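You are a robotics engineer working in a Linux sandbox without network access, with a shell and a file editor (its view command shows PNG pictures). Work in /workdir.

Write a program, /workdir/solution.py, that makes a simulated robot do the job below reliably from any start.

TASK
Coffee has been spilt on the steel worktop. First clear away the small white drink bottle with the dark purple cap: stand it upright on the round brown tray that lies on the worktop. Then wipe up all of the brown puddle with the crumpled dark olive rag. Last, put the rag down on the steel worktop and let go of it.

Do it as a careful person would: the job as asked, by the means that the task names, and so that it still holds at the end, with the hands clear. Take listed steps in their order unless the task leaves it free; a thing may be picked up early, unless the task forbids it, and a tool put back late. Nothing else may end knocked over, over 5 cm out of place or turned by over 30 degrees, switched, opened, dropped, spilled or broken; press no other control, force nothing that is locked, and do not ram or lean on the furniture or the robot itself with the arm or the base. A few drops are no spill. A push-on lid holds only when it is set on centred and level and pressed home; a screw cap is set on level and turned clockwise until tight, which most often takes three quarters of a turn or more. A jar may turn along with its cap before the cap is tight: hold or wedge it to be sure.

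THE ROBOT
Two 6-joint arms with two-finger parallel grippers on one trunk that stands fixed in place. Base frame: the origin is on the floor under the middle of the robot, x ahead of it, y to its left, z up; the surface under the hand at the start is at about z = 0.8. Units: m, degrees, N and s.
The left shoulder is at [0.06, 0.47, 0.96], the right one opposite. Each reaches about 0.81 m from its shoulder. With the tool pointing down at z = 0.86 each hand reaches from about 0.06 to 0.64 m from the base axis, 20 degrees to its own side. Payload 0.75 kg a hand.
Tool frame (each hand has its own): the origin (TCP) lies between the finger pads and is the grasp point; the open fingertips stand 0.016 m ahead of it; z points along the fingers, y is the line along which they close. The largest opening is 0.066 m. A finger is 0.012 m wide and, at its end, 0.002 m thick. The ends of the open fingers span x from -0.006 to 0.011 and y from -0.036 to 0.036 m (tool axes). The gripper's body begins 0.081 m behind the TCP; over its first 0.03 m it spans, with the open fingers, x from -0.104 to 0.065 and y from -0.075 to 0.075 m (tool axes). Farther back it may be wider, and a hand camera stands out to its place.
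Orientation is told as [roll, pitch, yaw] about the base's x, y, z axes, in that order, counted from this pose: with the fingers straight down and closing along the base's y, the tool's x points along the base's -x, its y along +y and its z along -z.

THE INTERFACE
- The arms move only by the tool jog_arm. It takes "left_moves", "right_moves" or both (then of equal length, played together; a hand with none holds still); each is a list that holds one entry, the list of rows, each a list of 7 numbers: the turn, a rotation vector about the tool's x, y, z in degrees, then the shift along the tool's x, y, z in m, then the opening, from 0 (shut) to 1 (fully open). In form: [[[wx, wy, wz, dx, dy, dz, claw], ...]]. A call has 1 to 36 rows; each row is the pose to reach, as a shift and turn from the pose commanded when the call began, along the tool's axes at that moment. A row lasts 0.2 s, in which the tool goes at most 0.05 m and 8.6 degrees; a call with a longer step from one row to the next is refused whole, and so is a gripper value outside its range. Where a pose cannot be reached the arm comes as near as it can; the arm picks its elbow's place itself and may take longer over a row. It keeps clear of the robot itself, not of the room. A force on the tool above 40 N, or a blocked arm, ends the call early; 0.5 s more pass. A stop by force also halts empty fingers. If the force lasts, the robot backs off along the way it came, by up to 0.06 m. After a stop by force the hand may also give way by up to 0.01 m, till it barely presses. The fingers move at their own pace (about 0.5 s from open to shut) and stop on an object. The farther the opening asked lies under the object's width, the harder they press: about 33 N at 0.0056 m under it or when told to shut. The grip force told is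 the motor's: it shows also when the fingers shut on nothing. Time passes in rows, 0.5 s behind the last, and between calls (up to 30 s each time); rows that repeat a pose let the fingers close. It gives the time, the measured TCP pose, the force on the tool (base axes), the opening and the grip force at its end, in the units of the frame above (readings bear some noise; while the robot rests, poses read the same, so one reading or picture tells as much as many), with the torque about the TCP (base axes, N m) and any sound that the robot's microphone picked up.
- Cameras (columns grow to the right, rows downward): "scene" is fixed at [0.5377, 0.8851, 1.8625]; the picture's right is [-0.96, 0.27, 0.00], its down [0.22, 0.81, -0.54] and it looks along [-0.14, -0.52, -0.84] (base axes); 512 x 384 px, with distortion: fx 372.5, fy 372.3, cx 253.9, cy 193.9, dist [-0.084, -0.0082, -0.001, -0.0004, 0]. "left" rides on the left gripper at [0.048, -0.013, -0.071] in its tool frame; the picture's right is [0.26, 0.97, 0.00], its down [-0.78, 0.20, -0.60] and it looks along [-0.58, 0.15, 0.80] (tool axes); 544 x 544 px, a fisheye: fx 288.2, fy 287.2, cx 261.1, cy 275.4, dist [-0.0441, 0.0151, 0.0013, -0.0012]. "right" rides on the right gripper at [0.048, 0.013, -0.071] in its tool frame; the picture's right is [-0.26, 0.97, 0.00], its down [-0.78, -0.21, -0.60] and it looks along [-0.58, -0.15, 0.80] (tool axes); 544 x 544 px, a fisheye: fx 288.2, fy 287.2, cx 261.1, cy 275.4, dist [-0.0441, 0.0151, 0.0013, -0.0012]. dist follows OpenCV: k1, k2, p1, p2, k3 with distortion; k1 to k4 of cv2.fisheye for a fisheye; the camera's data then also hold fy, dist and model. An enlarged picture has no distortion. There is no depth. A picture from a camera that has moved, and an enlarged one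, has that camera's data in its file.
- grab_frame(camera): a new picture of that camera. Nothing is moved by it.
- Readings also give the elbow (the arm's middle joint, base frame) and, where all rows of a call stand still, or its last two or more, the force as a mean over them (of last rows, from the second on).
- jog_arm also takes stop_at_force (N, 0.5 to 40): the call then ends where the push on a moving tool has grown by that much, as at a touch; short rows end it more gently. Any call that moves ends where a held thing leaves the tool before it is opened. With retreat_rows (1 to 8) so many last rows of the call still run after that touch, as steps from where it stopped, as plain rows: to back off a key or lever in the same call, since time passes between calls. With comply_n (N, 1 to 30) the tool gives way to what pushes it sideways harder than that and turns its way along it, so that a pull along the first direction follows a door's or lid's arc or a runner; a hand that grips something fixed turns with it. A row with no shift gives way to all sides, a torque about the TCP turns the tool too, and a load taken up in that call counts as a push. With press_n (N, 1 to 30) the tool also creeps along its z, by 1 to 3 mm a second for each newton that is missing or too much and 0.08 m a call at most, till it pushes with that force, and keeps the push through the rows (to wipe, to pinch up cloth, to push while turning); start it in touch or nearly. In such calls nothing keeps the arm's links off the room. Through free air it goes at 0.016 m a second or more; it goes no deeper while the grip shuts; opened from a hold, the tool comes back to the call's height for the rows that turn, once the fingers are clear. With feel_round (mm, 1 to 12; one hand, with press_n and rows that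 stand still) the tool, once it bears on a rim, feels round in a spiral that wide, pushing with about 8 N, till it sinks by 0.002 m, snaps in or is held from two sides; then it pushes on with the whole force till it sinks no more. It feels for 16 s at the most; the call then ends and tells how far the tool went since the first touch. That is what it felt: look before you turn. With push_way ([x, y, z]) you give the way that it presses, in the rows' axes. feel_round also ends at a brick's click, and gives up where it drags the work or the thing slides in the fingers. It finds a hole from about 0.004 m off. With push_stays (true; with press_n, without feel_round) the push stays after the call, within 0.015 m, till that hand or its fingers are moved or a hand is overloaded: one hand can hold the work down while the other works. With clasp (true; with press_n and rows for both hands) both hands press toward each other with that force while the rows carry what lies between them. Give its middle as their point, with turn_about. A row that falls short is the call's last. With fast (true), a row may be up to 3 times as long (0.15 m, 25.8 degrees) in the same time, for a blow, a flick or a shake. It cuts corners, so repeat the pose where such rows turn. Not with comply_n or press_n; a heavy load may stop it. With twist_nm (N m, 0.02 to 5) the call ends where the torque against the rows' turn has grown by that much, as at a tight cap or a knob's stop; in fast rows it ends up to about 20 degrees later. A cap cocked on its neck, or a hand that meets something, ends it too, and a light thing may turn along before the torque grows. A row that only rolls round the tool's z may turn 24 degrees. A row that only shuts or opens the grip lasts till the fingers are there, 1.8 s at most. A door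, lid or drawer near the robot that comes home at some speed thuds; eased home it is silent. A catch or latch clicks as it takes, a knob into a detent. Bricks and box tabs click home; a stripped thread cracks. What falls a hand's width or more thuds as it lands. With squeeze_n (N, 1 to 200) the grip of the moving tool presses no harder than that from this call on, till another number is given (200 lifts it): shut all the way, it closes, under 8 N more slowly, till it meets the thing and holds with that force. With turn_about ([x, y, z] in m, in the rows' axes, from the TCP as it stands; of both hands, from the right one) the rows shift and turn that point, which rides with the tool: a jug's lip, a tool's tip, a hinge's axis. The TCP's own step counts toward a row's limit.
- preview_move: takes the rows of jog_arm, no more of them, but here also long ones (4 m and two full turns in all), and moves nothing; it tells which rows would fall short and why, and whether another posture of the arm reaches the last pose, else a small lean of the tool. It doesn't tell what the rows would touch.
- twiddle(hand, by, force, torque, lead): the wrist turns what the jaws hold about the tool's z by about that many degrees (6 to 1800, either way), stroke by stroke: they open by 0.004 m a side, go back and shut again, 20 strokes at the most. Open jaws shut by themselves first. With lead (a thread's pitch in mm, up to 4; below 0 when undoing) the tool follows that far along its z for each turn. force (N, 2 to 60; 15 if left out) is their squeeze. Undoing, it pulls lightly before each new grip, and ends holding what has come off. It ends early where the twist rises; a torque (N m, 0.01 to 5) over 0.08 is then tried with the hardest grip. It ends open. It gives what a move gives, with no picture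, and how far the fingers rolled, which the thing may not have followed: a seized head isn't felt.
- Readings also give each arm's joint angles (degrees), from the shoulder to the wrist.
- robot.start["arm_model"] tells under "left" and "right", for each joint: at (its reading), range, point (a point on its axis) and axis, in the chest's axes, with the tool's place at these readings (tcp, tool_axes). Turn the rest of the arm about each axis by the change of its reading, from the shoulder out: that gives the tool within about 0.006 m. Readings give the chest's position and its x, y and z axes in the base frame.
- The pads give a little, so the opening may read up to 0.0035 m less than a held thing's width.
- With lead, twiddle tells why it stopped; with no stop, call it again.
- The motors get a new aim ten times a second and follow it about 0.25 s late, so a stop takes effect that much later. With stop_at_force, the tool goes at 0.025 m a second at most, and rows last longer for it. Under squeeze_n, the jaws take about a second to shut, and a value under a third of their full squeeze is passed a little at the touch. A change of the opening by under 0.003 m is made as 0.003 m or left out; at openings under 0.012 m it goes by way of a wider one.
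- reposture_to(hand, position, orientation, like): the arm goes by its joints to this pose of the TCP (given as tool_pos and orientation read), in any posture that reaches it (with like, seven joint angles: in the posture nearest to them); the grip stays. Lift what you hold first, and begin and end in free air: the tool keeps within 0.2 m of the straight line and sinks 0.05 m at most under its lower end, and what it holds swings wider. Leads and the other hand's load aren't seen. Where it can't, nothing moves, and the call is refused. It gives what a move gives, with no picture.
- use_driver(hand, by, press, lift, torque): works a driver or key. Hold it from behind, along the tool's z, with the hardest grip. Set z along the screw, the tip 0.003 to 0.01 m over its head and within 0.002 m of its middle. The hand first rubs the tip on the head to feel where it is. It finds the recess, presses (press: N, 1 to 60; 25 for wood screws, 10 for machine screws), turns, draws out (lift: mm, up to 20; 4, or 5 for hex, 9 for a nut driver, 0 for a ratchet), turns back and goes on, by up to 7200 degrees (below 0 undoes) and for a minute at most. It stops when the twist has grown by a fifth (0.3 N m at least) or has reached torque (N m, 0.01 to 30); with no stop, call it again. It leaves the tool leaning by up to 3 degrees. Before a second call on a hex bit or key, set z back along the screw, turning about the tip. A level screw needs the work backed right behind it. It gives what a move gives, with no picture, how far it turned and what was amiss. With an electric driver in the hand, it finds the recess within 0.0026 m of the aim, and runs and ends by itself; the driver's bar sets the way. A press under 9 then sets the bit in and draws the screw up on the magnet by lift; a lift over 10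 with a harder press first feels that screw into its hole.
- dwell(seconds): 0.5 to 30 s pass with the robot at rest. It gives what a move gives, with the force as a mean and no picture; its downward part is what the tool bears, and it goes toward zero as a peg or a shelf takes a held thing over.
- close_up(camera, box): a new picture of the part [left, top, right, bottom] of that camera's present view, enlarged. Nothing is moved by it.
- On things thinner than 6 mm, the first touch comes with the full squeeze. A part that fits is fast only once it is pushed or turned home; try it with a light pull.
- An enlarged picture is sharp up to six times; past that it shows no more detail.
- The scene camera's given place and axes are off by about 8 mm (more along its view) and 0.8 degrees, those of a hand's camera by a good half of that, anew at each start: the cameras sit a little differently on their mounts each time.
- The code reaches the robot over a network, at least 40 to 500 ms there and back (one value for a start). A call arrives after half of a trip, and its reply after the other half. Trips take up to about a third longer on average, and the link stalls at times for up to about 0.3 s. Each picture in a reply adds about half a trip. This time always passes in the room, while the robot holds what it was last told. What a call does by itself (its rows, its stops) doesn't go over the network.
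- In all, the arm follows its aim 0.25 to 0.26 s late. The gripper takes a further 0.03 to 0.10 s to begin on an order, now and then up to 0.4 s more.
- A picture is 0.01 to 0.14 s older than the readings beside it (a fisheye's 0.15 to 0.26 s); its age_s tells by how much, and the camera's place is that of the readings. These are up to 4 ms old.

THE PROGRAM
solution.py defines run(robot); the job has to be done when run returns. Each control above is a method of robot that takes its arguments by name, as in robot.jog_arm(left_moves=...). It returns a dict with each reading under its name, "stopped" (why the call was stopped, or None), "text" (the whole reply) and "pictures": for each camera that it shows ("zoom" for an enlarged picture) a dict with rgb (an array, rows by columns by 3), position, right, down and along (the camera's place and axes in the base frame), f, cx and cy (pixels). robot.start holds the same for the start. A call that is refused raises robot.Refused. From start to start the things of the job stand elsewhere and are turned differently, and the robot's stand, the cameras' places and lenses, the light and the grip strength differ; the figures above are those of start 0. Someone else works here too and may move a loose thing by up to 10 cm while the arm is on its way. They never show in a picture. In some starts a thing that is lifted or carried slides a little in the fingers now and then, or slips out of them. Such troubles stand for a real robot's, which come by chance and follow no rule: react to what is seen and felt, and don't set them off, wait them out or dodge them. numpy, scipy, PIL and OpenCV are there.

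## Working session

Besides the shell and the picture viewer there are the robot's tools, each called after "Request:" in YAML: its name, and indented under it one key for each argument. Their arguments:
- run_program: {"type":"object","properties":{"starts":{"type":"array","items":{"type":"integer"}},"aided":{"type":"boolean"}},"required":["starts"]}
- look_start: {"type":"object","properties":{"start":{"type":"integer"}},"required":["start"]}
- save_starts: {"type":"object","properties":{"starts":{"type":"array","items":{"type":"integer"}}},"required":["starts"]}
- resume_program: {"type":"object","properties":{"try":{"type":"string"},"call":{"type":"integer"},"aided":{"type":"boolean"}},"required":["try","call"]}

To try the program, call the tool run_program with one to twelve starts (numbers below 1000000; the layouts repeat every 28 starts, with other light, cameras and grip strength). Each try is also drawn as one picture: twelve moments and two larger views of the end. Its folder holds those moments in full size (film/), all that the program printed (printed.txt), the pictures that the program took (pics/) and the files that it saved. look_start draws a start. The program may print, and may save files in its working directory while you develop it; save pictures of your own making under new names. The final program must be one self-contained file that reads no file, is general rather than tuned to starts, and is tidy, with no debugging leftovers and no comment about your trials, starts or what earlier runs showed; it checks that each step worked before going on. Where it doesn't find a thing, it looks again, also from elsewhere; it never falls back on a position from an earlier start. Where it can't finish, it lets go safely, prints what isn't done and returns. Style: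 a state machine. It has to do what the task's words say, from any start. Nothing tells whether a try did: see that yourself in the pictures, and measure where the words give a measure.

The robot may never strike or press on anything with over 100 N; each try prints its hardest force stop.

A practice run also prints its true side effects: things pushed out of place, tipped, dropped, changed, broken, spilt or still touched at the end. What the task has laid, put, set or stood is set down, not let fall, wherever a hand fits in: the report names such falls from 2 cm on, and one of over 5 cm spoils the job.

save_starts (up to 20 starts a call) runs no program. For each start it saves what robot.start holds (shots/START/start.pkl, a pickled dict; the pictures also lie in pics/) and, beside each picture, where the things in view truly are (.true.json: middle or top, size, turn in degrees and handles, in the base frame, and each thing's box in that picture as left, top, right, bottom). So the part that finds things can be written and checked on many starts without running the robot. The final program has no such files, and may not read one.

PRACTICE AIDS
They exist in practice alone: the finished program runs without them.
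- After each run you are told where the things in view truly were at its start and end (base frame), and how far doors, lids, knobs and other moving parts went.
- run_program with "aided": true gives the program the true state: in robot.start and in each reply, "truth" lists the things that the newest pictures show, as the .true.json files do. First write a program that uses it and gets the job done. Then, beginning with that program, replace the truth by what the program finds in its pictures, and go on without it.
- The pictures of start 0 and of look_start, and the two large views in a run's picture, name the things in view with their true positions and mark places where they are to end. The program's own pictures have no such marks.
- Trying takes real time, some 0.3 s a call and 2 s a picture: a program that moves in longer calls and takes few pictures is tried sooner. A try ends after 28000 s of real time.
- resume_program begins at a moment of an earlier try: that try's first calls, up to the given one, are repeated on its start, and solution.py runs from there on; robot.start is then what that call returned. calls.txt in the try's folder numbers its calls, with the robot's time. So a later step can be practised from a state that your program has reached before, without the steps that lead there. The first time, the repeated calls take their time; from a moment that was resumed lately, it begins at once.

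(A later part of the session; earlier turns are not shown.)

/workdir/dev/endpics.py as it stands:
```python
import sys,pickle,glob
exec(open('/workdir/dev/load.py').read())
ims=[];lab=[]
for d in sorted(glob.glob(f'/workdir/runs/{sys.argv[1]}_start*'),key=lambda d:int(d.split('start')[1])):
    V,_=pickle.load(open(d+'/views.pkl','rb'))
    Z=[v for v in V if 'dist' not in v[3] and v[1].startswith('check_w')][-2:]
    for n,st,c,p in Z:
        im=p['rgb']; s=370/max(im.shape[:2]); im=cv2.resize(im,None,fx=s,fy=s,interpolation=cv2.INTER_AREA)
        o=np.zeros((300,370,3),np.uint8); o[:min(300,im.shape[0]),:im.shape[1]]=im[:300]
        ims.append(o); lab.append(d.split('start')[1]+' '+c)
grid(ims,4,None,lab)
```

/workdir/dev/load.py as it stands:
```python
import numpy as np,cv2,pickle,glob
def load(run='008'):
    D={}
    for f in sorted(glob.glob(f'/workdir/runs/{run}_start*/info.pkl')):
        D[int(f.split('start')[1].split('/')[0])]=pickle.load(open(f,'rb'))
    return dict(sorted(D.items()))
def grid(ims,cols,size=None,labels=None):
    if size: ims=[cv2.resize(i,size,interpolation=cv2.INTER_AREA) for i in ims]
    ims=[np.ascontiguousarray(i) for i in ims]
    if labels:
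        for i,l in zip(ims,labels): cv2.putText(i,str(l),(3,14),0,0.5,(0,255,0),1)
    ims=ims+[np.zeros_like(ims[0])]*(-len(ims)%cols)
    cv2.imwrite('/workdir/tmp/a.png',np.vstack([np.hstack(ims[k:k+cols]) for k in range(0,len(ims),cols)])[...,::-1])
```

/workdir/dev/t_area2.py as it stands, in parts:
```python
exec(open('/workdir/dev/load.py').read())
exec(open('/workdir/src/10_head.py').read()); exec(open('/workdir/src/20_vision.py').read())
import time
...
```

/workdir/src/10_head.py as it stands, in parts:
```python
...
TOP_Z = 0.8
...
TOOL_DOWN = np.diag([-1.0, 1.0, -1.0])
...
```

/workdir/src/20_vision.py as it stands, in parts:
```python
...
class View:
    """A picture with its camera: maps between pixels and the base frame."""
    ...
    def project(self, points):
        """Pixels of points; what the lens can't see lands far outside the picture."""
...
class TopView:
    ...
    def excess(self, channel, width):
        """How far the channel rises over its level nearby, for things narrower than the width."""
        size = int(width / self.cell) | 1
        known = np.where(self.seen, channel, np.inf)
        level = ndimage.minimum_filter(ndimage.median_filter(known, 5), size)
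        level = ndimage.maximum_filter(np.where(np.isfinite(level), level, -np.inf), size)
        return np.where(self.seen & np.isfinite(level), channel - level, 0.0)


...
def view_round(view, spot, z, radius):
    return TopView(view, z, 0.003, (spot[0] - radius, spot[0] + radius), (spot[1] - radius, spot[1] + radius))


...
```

```bash
cd /workdir; echo 9; sed -n '/== grasp_cap/,/== check_bottle/p' runs/010_start9/trace.txt | sed -e "s/, ('serv.*//" | cut -c1-140 | grep -v "find_tray\|camera': 'scene" | awk 'NR<14 || NR>50'; echo 23; sed -n '/== pinch_rag/,$p' runs/010_start23/trace.txt | sed -e "s/\[('yogh.*('wipi/(wipi/" | cut -c1-140 | head -36
```

```text
9
== grasp_cap
  7 t11.7 l n8 d[-0.011  0.007  0.09 ] [0.3867, -0.0073, 1.02] [0.0, -40.2, -55.7] F [-8.1, 10.6, -1.4] op 0.066  
  8 grab_frame {'camera': 'left'} [('yogh', [0.407, -0.045, 0.893], 0)
     find_cap [ 0.4228 -0.0502  0.968 ]
  9 t13.9 l n7 d[-0.009  0.006  0.076] [0.4238, -0.0504, 0.9673] [0.0, -40.0, -55.5] F [-11.4, 15.1, -1.9] op 0.066  
  10 grab_frame {'camera': 'left'} [('yogh', [0.407, -0.045, 0.893], 0)
     find_cap [ 0.4258 -0.051   0.9713]
  11 t15.1 l n2 d[-0.004  0.001 -0.002] [0.4264, -0.0523, 0.9711] [0.0, -40.4, -55.5] F [-11.2, 14.7, -3.1] op 0.066  
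  12 grab_frame {'camera': 'left'} [('yogh', [0.407, -0.045, 0.893], 0)
     find_cap [ 0.4245 -0.0493  0.9725]
  13 t17.4 l n6 d[0. 0. 0.] [0.4267, -0.0524, 0.9715] [0.1, -40.0, -55.8] F [-6.5, 6.7, 1.7] op 0.0324  
  14 t18.2 l n1 d[0. 0. 0.] [0.4268, -0.0525, 0.9715] [0.1, -40.0, -55.8] F [-5.8, 7.8, 1.3] op 0.0324  
== recover_bottle
== grasp_cap
  41 t53.0 l n8 d[-0.012  0.005  0.088] [0.3869, -0.0074, 1.0197] [-0.1, -40.2, -55.6] F [-11.0, 13.1, -3.8] op 0.0656  
  42 grab_frame {'camera': 'left'} [('yogh', [0.408, -0.044, 0.893], 0)
     find_cap [ 0.4238 -0.0501  0.9679]
  43 t55.2 l n7 d[-0.009  0.006  0.076] [0.4237, -0.0489, 0.9672] [-0.2, -40.0, -55.6] F [-11.5, 15.9, -0.6] op 0.0656  
  44 grab_frame {'camera': 'left'} [('yogh', [0.408, -0.044, 0.893], 0)
     find_cap [ 0.4271 -0.051   0.9708]
  45 t56.5 l n2 d[-0.005  0.002 -0.   ] [0.4274, -0.0521, 0.9721] [0.2, -39.9, -55.5] F [-12.0, 18.5, -3.5] op 0.0656  
  46 grab_frame {'camera': 'left'} [('yogh', [0.408, -0.044, 0.893], 0)
     find_cap [ 0.4245 -0.049   0.9724]
  47 t57.7 l n2 d[ 0.003 -0.001 -0.003] [0.4269, -0.0511, 0.968] [0.2, -39.7, -55.5] F [6.3, -9.9, 3.9] op 0.0656  
  48 t58.7 l n2 d[-0.    -0.001 -0.005] [0.4253, -0.0491, 0.9611] [0.1, -39.2, -55.4] F [10.7, -15.5, 1.5] op 0.0656  
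  49 t59.8 l n2 d[-0.007 -0.001 -0.009] [0.4235, -0.0492, 0.9661] [-0.3, -39.6, -55.6] F [11.6, -16.1, -1.3] op 0.0656  
  50 t60.8 l n2 d[-0.004  0.001 -0.005] [0.4236, -0.0475, 0.9676] [-0.1, -39.2, -55.4] F [0.4, -0.6, -8.6] op 0.0656  
  51 t61.8 l n2 d[-0.004 -0.    -0.003] [0.4247, -0.0482, 0.9727] [0.2, -39.8, -55.7] F [3.2, -4.2, -5.3] op 0.0656  
  52 grab_frame {'camera': 'left'} [('yogh', [0.408, -0.044, 0.893], 0)
     find_cap [ 0.4246 -0.0491  0.972 ]
  53 t64.1 l n6 d[0. 0. 0.] [0.4248, -0.0492, 0.9744] [0.1, -40.2, -55.7] F [9.5, -14.3, 0.1] op 0.0334  
  54 t64.9 l n1 d[0. 0. 0.] [0.4248, -0.0491, 0.9745] [0.1, -40.2, -55.7] F [9.3, -13.9, -0.3] op 0.0334  
== carry_bottle
  55 t66.8 l n6 d[-0.026  0.    -0.031] [0.4244, -0.0486, 1.0009] [0.1, -39.1, -55.7] F [0.8, -1.2, -12.3] op 0.0334  
  56 t68.0 l n3 d[-0.009  0.    -0.01 ] [0.4246, -0.0489, 1.0153] [-0.2, -39.9, -55.5] F [1.1, -2.1, -12.2] op 0.0334  
  57 t69.3 l n3 d[ 0.012  0.014 -0.009] [0.4284, -0.0312, 1.0201] [0.2, -40.7, -54.7] F [15.9, -22.6, -0.2] op 0.0334  
  58 t71.3 l n7 d[ 0.042  0.049 -0.028] [0.4384, 0.0394, 1.0176] [-0.8, -40.6, -48.6] F [13.8, -17.5, -1.3] op 0.0334  
  59 t73.3 l n7 d[ 0.036  0.054 -0.027] [0.4497, 0.1075, 1.017] [-0.2, -40.8, -43.6] F [13.9, -13.7, -2.9] op 0.0334  
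  60 t75.4 l n7 d[ 0.031  0.056 -0.024] [0.4591, 0.1759, 1.0153] [-0.5, -40.2, -36.7] F [14.2, -10.6, -2.1] op 0.0334  
== update_tray
== set_bottle_down
  62 t78.7 l n12 d[0. 0. 0.] [0.4592, 0.1772, 1.0061] [-0.4, -41.7, -36.7] F [5.3, -3.0, 1.3] op 0.0334  
  63 t81.7 l n12 d[0. 0. 0.] [0.4595, 0.1774, 0.9956] [-0.2, -42.3, -36.8] F [1.8, -1.0, 3.7] op 0.0334  
  64 t84.7 l n12 d[0. 0. 0.] [0.4594, 0.1777, 0.9883] [-0.2, -42.3, -36.8] F [1.9, -0.2, 4.2] op 0.0334  
  65 t87.7 l n12 d[0. 0. 0.] [0.4595, 0.1772, 0.9818] [-0.2, -42.3, -36.8] F [1.9, -0.8, 3.0] op 0.0334  
  66 t90.8 l n12 d[0. 0. 0.] [0.4602, 0.1769, 0.9797] [-0.2, -42.7, -36.8] F [1.0, -0.2, 5.1] op 0.0334  
  67 t93.8 l n12 d[0. 0. 0.] [0.4604, 0.1765, 0.9798] [-0.3, -42.8, -36.7] F [2.2, -2.4, 6.2] op 0.0334  
  68 t96.7 l n6 d[0. 0. 0.] [0.4609, 0.1761, 0.9802] [-0.4, -43.1, -36.7] F [3.1, -0.7, 2.8] op 0.066  
  69 t97.5 l n1 d[0. 0. 0.] [0.4606, 0.1759, 0.9801] [-0.6, -43.0, -36.5] F [0.9, -1.3, -0.3] op 0.066  
  70 t99.1 l n5 d[ 0.   0.  -0.1] [0.4077, 0.2161, 1.0438] [-0.4, -41.9, -36.8] F [11.8, -8.1, 0.8] op 0.066  
== check_bottle
23
== pinch_rag
  43 t61.2 r n5 d[-0.034  0.003  0.089] [0.5174, -0.1809, 0.955] [-0.1, -12.6, 32.4] F [-17.8, -11.0, -3.4] op 0.066  
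  44 t62.2 r n2 d[-0.003  0.003  0.016] [0.5215, -0.1742, 0.9397] [-0.1, -11.8, 32.4] F [-18.7, -12.7, -2.1] op 0.066  
  45 grab_frame {'camera': 'right'} (wipi', [0.528, -0.175, 0.814], None)]
     find_rag [ 0.521 -0.181] core [ 0.527 -0.174] A144 d0.051 r0.07 y0.29 l-0.94 e1.00
  46 t64.1 r n6 d[ 0.007 -0.003  0.059] [0.5306, -0.1704, 0.8854] [0.2, -14.0, 32.4] F [4.9, 2.2, 7.0] op 0.066  
  47 grab_frame {'camera': 'right'} (wipi', [0.528, -0.175, 0.814], None)]
  48 t67.2 r n12 d[0. 0. 0.] [0.531, -0.1701, 0.8484] [0.2, -14.1, 32.4] F [4.2, 3.3, 5.8] op 0.066  
  49 t70.2 r n12 d[0. 0. 0.] [0.5327, -0.1692, 0.8247] [0.2, -14.5, 32.4] F [-2.9, -1.5, 9.5] op 0.066  
  50 t73.1 r n12 d[0. 0. 0.] [0.5326, -0.1689, 0.824] [0.2, -14.7, 32.4] F [2.1, 1.0, 10.4] op 0.0657  
  51 t76.1 r n6 d[0. 0. 0.] [0.5343, -0.1691, 0.8242] [-0.1, -15.1, 32.5] F [-2.4, -1.9, 10.4] op 0.0153  
  52 t76.9 r n1 d[0. 0. 0.] [0.5343, -0.1691, 0.8242] [-0.1, -15.1, 32.5] F [-2.9, -1.0, 11.2] op 0.0153  
  53 t79.5 r n10 d[-0.03  -0.    -0.112] [0.5292, -0.1729, 0.9024] [-0.1, -11.0, 32.4] F [0.6, 0.2, -9.8] op 0.0147  
  54 t80.8 r n4 d[-0.013  0.    -0.036] [0.5353, -0.1685, 0.943] [0.0, -15.4, 32.8] F [16.4, 9.0, -0.8] op 0.0147  
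== wipe
  55 t83.4 r n10 d[ 0.2    0.087 -0.052] [0.318, -0.2059, 0.9456] [-0.8, -1.7, 45.1] F [11.0, 9.8, -2.5] op 0.0144  
  56 t85.3 r n7 d[0.006 0.002 0.075] [0.3141, -0.2061, 0.8822] [0.0, -1.2, 45.7] F [2.8, 1.7, 7.6] op 0.0144  
  57 t88.3 r n12 d[0. 0. 0.] [0.3137, -0.2066, 0.8749] [0.0, -1.2, 45.7] F [2.1, 2.0, 6.6] op 0.0144  
  58 t91.3 r n12 d[0. 0. 0.] [0.3142, -0.206, 0.8652] [0.0, -1.2, 45.7] F [2.2, 3.1, 6.6] op 0.0144  
  59 t94.2 r n12 d[0. 0. 0.] [0.3139, -0.2064, 0.8565] [0.0, -1.2, 45.7] F [2.3, 1.7, 6.6] op 0.0144  
  60 t97.2 r n12 d[0. 0. 0.] [0.3141, -0.2062, 0.8472] [0.0, -1.3, 45.7] F [1.7, 2.9, 7.5] op 0.0144  
  61 t100.2 r n12 d[0. 0. 0.] [0.3143, -0.206, 0.8381] [0.0, -1.3, 45.7] F [2.5, 3.0, 7.2] op 0.0144  
  62 t103.2 r n12 d[0. 0. 0.] [0.3146, -0.2057, 0.8336] [0.0, -1.3, 45.7] F [1.2, 2.7, 7.4] op 0.0144  
== put_rag_down
  63 t104.7 r n5 d[-0.002  0.    -0.106] [0.3115, -0.2099, 0.9222] [0.0, 1.1, 45.8] F [-0.8, -0.5, -11.2] op 0.0144  
  64 t107.1 r n9 d[-0.157 -0.127 -0.021] [0.5097, -0.1805, 0.9558] [0.5, -11.5, 33.5] F [-19.6, -12.0, -7.0] op 0.0141  
  65 t109.3 r n8 d[ 0.017 -0.006  0.084] [0.5159, -0.1833, 0.8757] [0.3, -10.5, 32.5] F [3.9, 3.4, 6.0] op 0.0141  
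  66 t112.2 r n12 d[0. 0. 0.] [0.5165, -0.1833, 0.8654] [0.3, -10.5, 32.3] F [4.1, 2.6, 5.5] op 0.0141  
  67 t115.2 r n12 d[0. 0. 0.] [0.5163, -0.1837, 0.8564] [0.2, -10.6, 32.3] F [4.1, 2.6, 5.6] op 0.0141  
  68 t118.2 r n12 d[0. 0. 0.] [0.5167, -0.1834, 0.8472] [0.2, -10.6, 32.3] F [4.4, 3.1, 6.4] op 0.0141  
  69 t121.1 r n12 d[0. 0. 0.] [0.5175, -0.1831, 0.8399] [0.2, -10.6, 32.3] F [4.1, 3.3, 6.6] op 0.0141  
  70 t124.1 r n12 d[0. 0. 0.] [0.5172, -0.1835, 0.8345] [0.2, -10.8, 32.3] F [4.1, 2.9, 7.3] op 0.0141  
  71 t127.1 r n12 d[0. 0. 0.] [0.5173, -0.1835, 0.8308] [0.2, -10.7, 32.3] F [0.8, 1.2, 6.1] op 0.0141  
== put_rag_down
  72 t128.8 r n6 d[-0.02   0.    -0.107] [0.5134, -0.1861, 0.9087] [0.3, -7.7, 32.2] F [-0.8, -1.0, -9.5] op 0.0141  
  73 t130.0 r n3 d[-0.004  0.001 -0.031] [0.5131, -0.186, 0.9411] [0.0, -9.9, 31.9] F [-0.4, -2.2, -10.2] op 0.0141  
```

```bash
cd /workdir && sed -n '/== pinch_rag/,$p' runs/010_start18/trace.txt | sed -e "s/\[('yogh.*('wipi/(wipi/" | cut -c1-140 | head -14; cat > dev/views.py <<'EOF'
import sys,pickle,glob
exec(open('/workdir/dev/load.py').read())
ims=[];lab=[]
for a in sys.argv[2:]:
    d,ns=a.split(':'); V,_=pickle.load(open(f'/workdir/runs/{d}/views.pkl','rb'))
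    for n,st,c,p in V:
        if str(n) in ns.split(','):
            im=p['rgb']; s=370/max(im.shape[:2]); im=cv2.resize(im,None,fx=s,fy=s,interpolation=cv2.INTER_AREA)
            o=np.zeros((370,370,3),np.uint8); o[:im.shape[0],:im.shape[1]]=(255*(im/255.)**0.75)
            ims.append(o); lab.append(f'{d} {n} {st}')
grid(ims,int(sys.argv[1]),None,lab)
EOF
python3 dev/views.py 4 010_start18:42,45,50,75 010_start9:6,9,11,21,26,28,51
```

```text
== pinch_rag
  43 t74.3 r n6 d[-0.063  0.009  0.111] [0.578, -0.0765, 0.9607] [0.1, -23.7, 37.0] F [-26.8, -22.2, -8.0] op 0.0659  
  44 t75.5 r n2 d[0.008 0.    0.019] [0.5789, -0.0748, 0.9454] [0.1, -23.0, 37.2] F [5.7, 3.1, 6.7] op 0.0659  
  45 grab_frame {'camera': 'right'} (wipi', [0.578, -0.075, 0.814], None)]
     find_rag None
== locate_rag
  46 t78.0 r n6 d[ 0.054 -0.    -0.107] [0.5089, -0.1276, 0.9987] [-0.1, -19.5, 37.3] F [22.1, 16.5, 4.1] op 0.0659  
  47 grab_frame {'camera': 'right'} (wipi', [0.578, -0.075, 0.814], None)]
     find_rag [ 0.571 -0.086] core [ 0.579 -0.074] A172 d0.052 r0.10 y0.36 l-1.07 e1.00
== pinch_rag
  48 t80.3 r n5 d[-0.064  0.     0.085] [0.5777, -0.074, 0.9624] [0.1, -23.4, 37.5] F [-22.8, -16.8, -4.0] op 0.0659  
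  49 t81.5 r n2 d[ 0.008 -0.001  0.021] [0.5797, -0.0723, 0.9452] [0.1, -22.9, 37.5] F [4.9, 4.2, 6.0] op 0.0659  
  50 grab_frame {'camera': 'right'} (wipi', [0.578, -0.075, 0.814], None)]
     find_rag None
```

View /workdir/tmp/a.png

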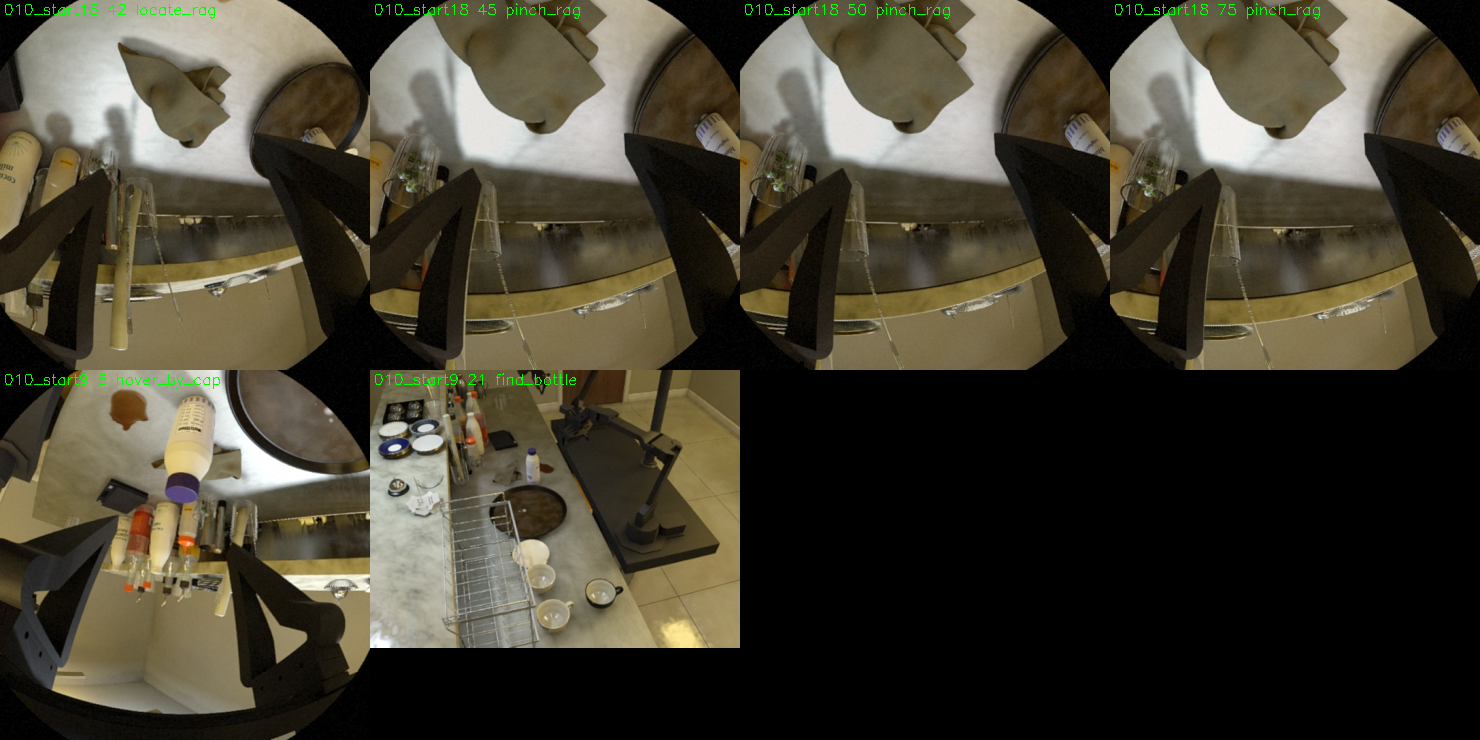

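```bash
cd /workdir && python3 dev/endpics.py 010
```

```text
(no output)
```

View /workdir/tmp/a.png

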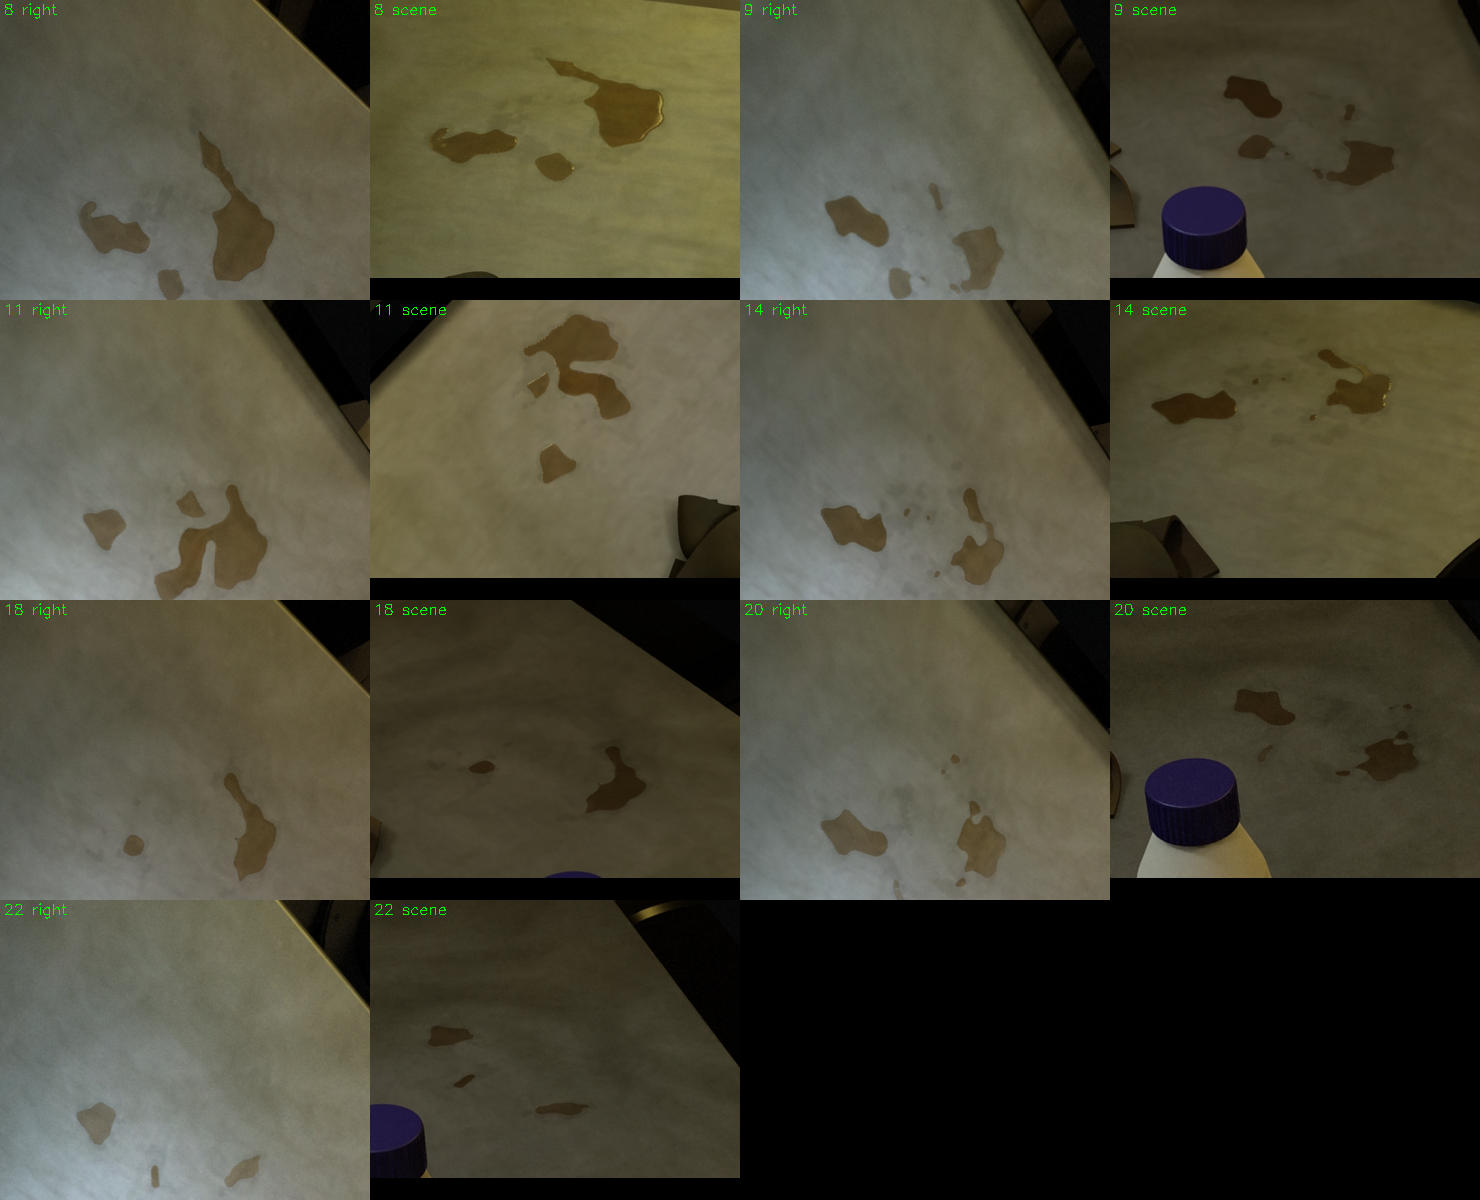

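```bash
cd /workdir && python3 - <<'EOF'
s=open('src/20_vision.py').read()
s=s.replace('''        level = ndimage.maximum_filter(np.where(np.isfinite(level), level, -np.inf), size)
''','''        level = ndimage.maximum_filter(np.where(self.seen & np.isfinite(level), level, -np.inf), size)
''')
open('src/20_vision.py','w').write(s)
EOF
cat > dev/t_stain.py <<'EOF'
import sys,pickle,glob,json
exec(open('/workdir/dev/load.py').read())
exec(open('/workdir/src/10_head.py').read()); exec(open('/workdir/src/20_vision.py').read())
def cm(m,lo,hi,seen): 
    im=cv2.applyColorMap(np.uint8(np.clip((m-lo)/(hi-lo)*255,0,255)),cv2.COLORMAP_TURBO)[...,::-1].copy(); im[~seen]=0; return im
ims=[];lab=[]
def one(view,pts,name):
    top=view_round(view,pts.mean(0),TOP_Z,0.15)
    from scipy.spatial import cKDTree
    dist=cKDTree(pts).query(top.xy)[0]
    top.seen&=dist<0.055
    im=np.uint8(np.clip(np.exp(top.colour)-8,0,255)); im=(255*(im/255.)**0.7).astype(np.uint8); im[~top.seen]//=3
    x,y=np.moveaxis(top.xy-pts.mean(0),-1,0)*10
    A=np.stack([x**i*y**j for i in range(3) for j in range(3-i)],-1)
    res=[]
    for ch in (top.redness+top.yellowness,-top.light):
        ch=ndimage.gaussian_filter(ch,0.8)
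        use=top.seen.copy()
        for k in range(6):
            r=ch-A@np.linalg.lstsq(A[use],ch[use],rcond=None)[0]
            use=top.seen&(np.abs(r-np.median(r[use]))<2.2*1.48*np.median(np.abs(r[use]-np.median(r[use]))))
        res.append(r)
    for x in (im,cm(res[0],-0.1,0.2,top.seen),cm(res[1],-0.15,0.3,top.seen)):
        ims.append(x[::-1,::-1][:100,:100]); lab.append(name)
for d in sorted(glob.glob('/workdir/runs/009_start*'))+sorted(glob.glob('/workdir/runs/010_start*'))[:3]:
    V,J=pickle.load(open(d+'/views.pkl','rb'))
    for n,st,c,p in [v for v in V if 'dist' not in v[3] and v[1].startswith('check_w')][-2:]:
        one(View(p,c),J['spill'],d.split('start')[1]+c[0])
for n in ('127','147'):
    p=json.load(open(f'/workdir/runs/007_start0/pics/{n}_zoom.json')); p['rgb']=cv2.imread(f'/workdir/runs/007_start0/pics/{n}_zoom.png')[...,::-1]
    one(View(p,'scene'),J['spill']-J['spill'].mean(0)+[0.325,-0.135],n)
grid([cv2.resize(i,(160,160)) for i in ims],12 if 0 else 6,None,lab)
EOF
python3 dev/t_stain.py
```

```text
(no output)
```

View /workdir/tmp/a.png

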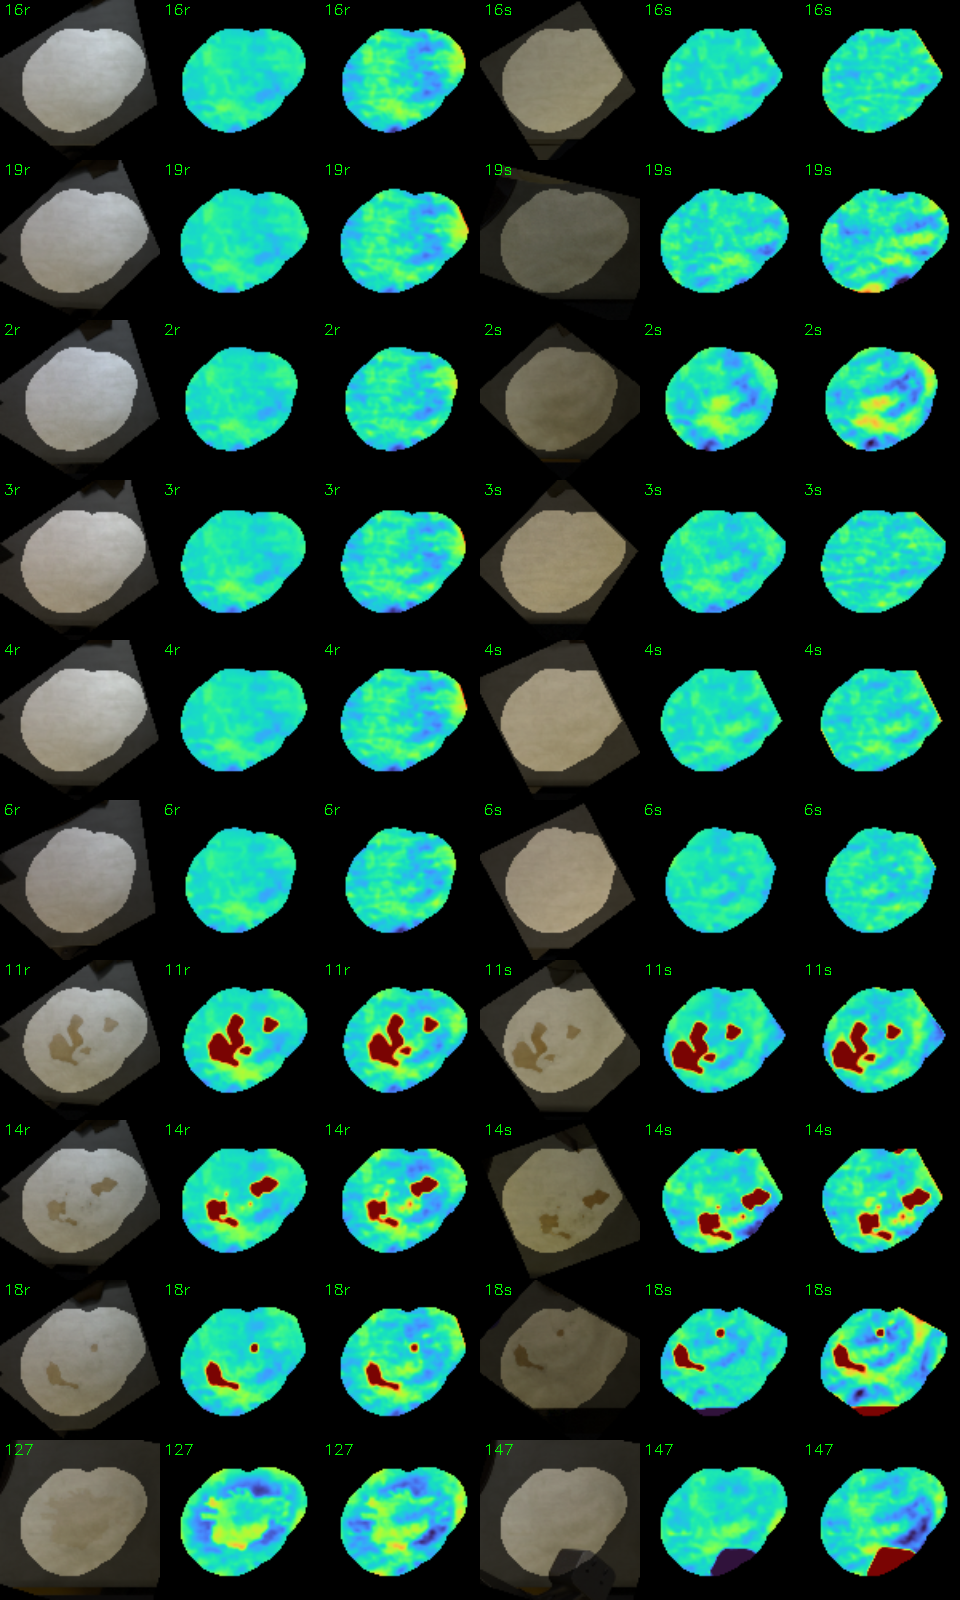

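```bash
cd /workdir && cat > dev/t_tips.py <<'EOF'
import sys,pickle,glob,json
exec(open('/workdir/dev/load.py').read())
exec(open('/workdir/src/10_head.py').read()); exec(open('/workdir/src/20_vision.py').read())
ims=[];lab=[]
# picture redrawn in the tool plane z=+0.016 (the plane of the fingertips)
cell=0.0002
x,y=np.meshgrid(np.arange(0.022,-0.03,-cell),np.arange(-0.055,0.055,cell),indexing='ij')
acc=[]
for d in sorted(glob.glob('/workdir/runs/009_start*')+glob.glob('/workdir/runs/010_start*')):
    V,J=pickle.load(open(d+'/views.pkl','rb')); s=int(d.split('start')[1])
    st=pickle.load(open(f'/workdir/shots/{s}/start.pkl','rb'))
    R=Rotation.from_euler('xyz',st['left_orientation'],degrees=True).as_matrix()@TOOL_DOWN; p=np.array(st['left_tool_pos'])
    v=View(st['pictures']['left'],'left')
    print(s,((v.position-p)@R).round(4),(R.T@v.axes[:,2]).round(3),v.focal.round(0),v.centre.round(0))
    px=v.project(np.stack([x,y,np.full_like(x,0.016)],-1)@R.T+p).astype(np.float32)
    L=[st['pictures']['left']['rgb']]+[q['rgb'] for n,sta,c,q in V if c=='left' and sta in('find_bottle','hover_by_cap')][:2]
    im=cv2.remap(np.max(L,0),px,None,cv2.INTER_LINEAR); im=(255*(im/255.)**0.6).astype(np.uint8)
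    for yy in (-0.033,0.033):
        cv2.line(im,(int((yy+0.055)/cell),int((0.022-0.011)/cell)),(int((yy+0.055)/cell),int((0.022+0.006)/cell)),(255,0,0),1)
    ims.append(im); lab.append(s)
grid(ims,3,None,lab)
EOF
python3 dev/t_tips.py
```

```text
16 [ 0.0484 -0.0124 -0.0702] [-0.576  0.154  0.803] [288. 287.] [261. 275.]
19 [ 0.0483 -0.0126 -0.0703] [-0.578  0.152  0.802] [288. 287.] [261. 275.]
2 [ 0.0481 -0.0123 -0.0702] [-0.577  0.152  0.802] [288. 287.] [261. 275.]
3 [ 0.0479 -0.0133 -0.0701] [-0.578  0.153  0.802] [288. 287.] [261. 275.]
4 [ 0.048  -0.0119 -0.0705] [-0.575  0.153  0.803] [288. 287.] [261. 275.]
6 [ 0.0485 -0.0125 -0.0702] [-0.579  0.153  0.801] [288. 287.] [261. 275.]
11 [ 0.0479 -0.0131 -0.0699] [-0.577  0.153  0.803] [288. 287.] [261. 275.]
14 [ 0.0478 -0.0129 -0.0702] [-0.576  0.152  0.803] [288. 287.] [261. 275.]
18 [ 0.0483 -0.0127 -0.0703] [-0.576  0.152  0.803] [288. 287.] [261. 275.]
20 [ 0.0479 -0.0133 -0.0702] [-0.576  0.152  0.803] [288. 287.] [261. 275.]
22 [ 0.0479 -0.0131 -0.07  ] [-0.576  0.152  0.803] [288. 287.] [261. 275.]
23 [ 0.0479 -0.0124 -0.0702] [-0.578  0.154  0.801] [288. 287.] [261. 275.]
8 [ 0.0482 -0.0129 -0.0703] [-0.578  0.153  0.802] [288. 287.] [261. 275.]
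9 [ 0.0472 -0.0123 -0.0687] [-0.576  0.152  0.803] [288. 287.] [261. 275.]
```

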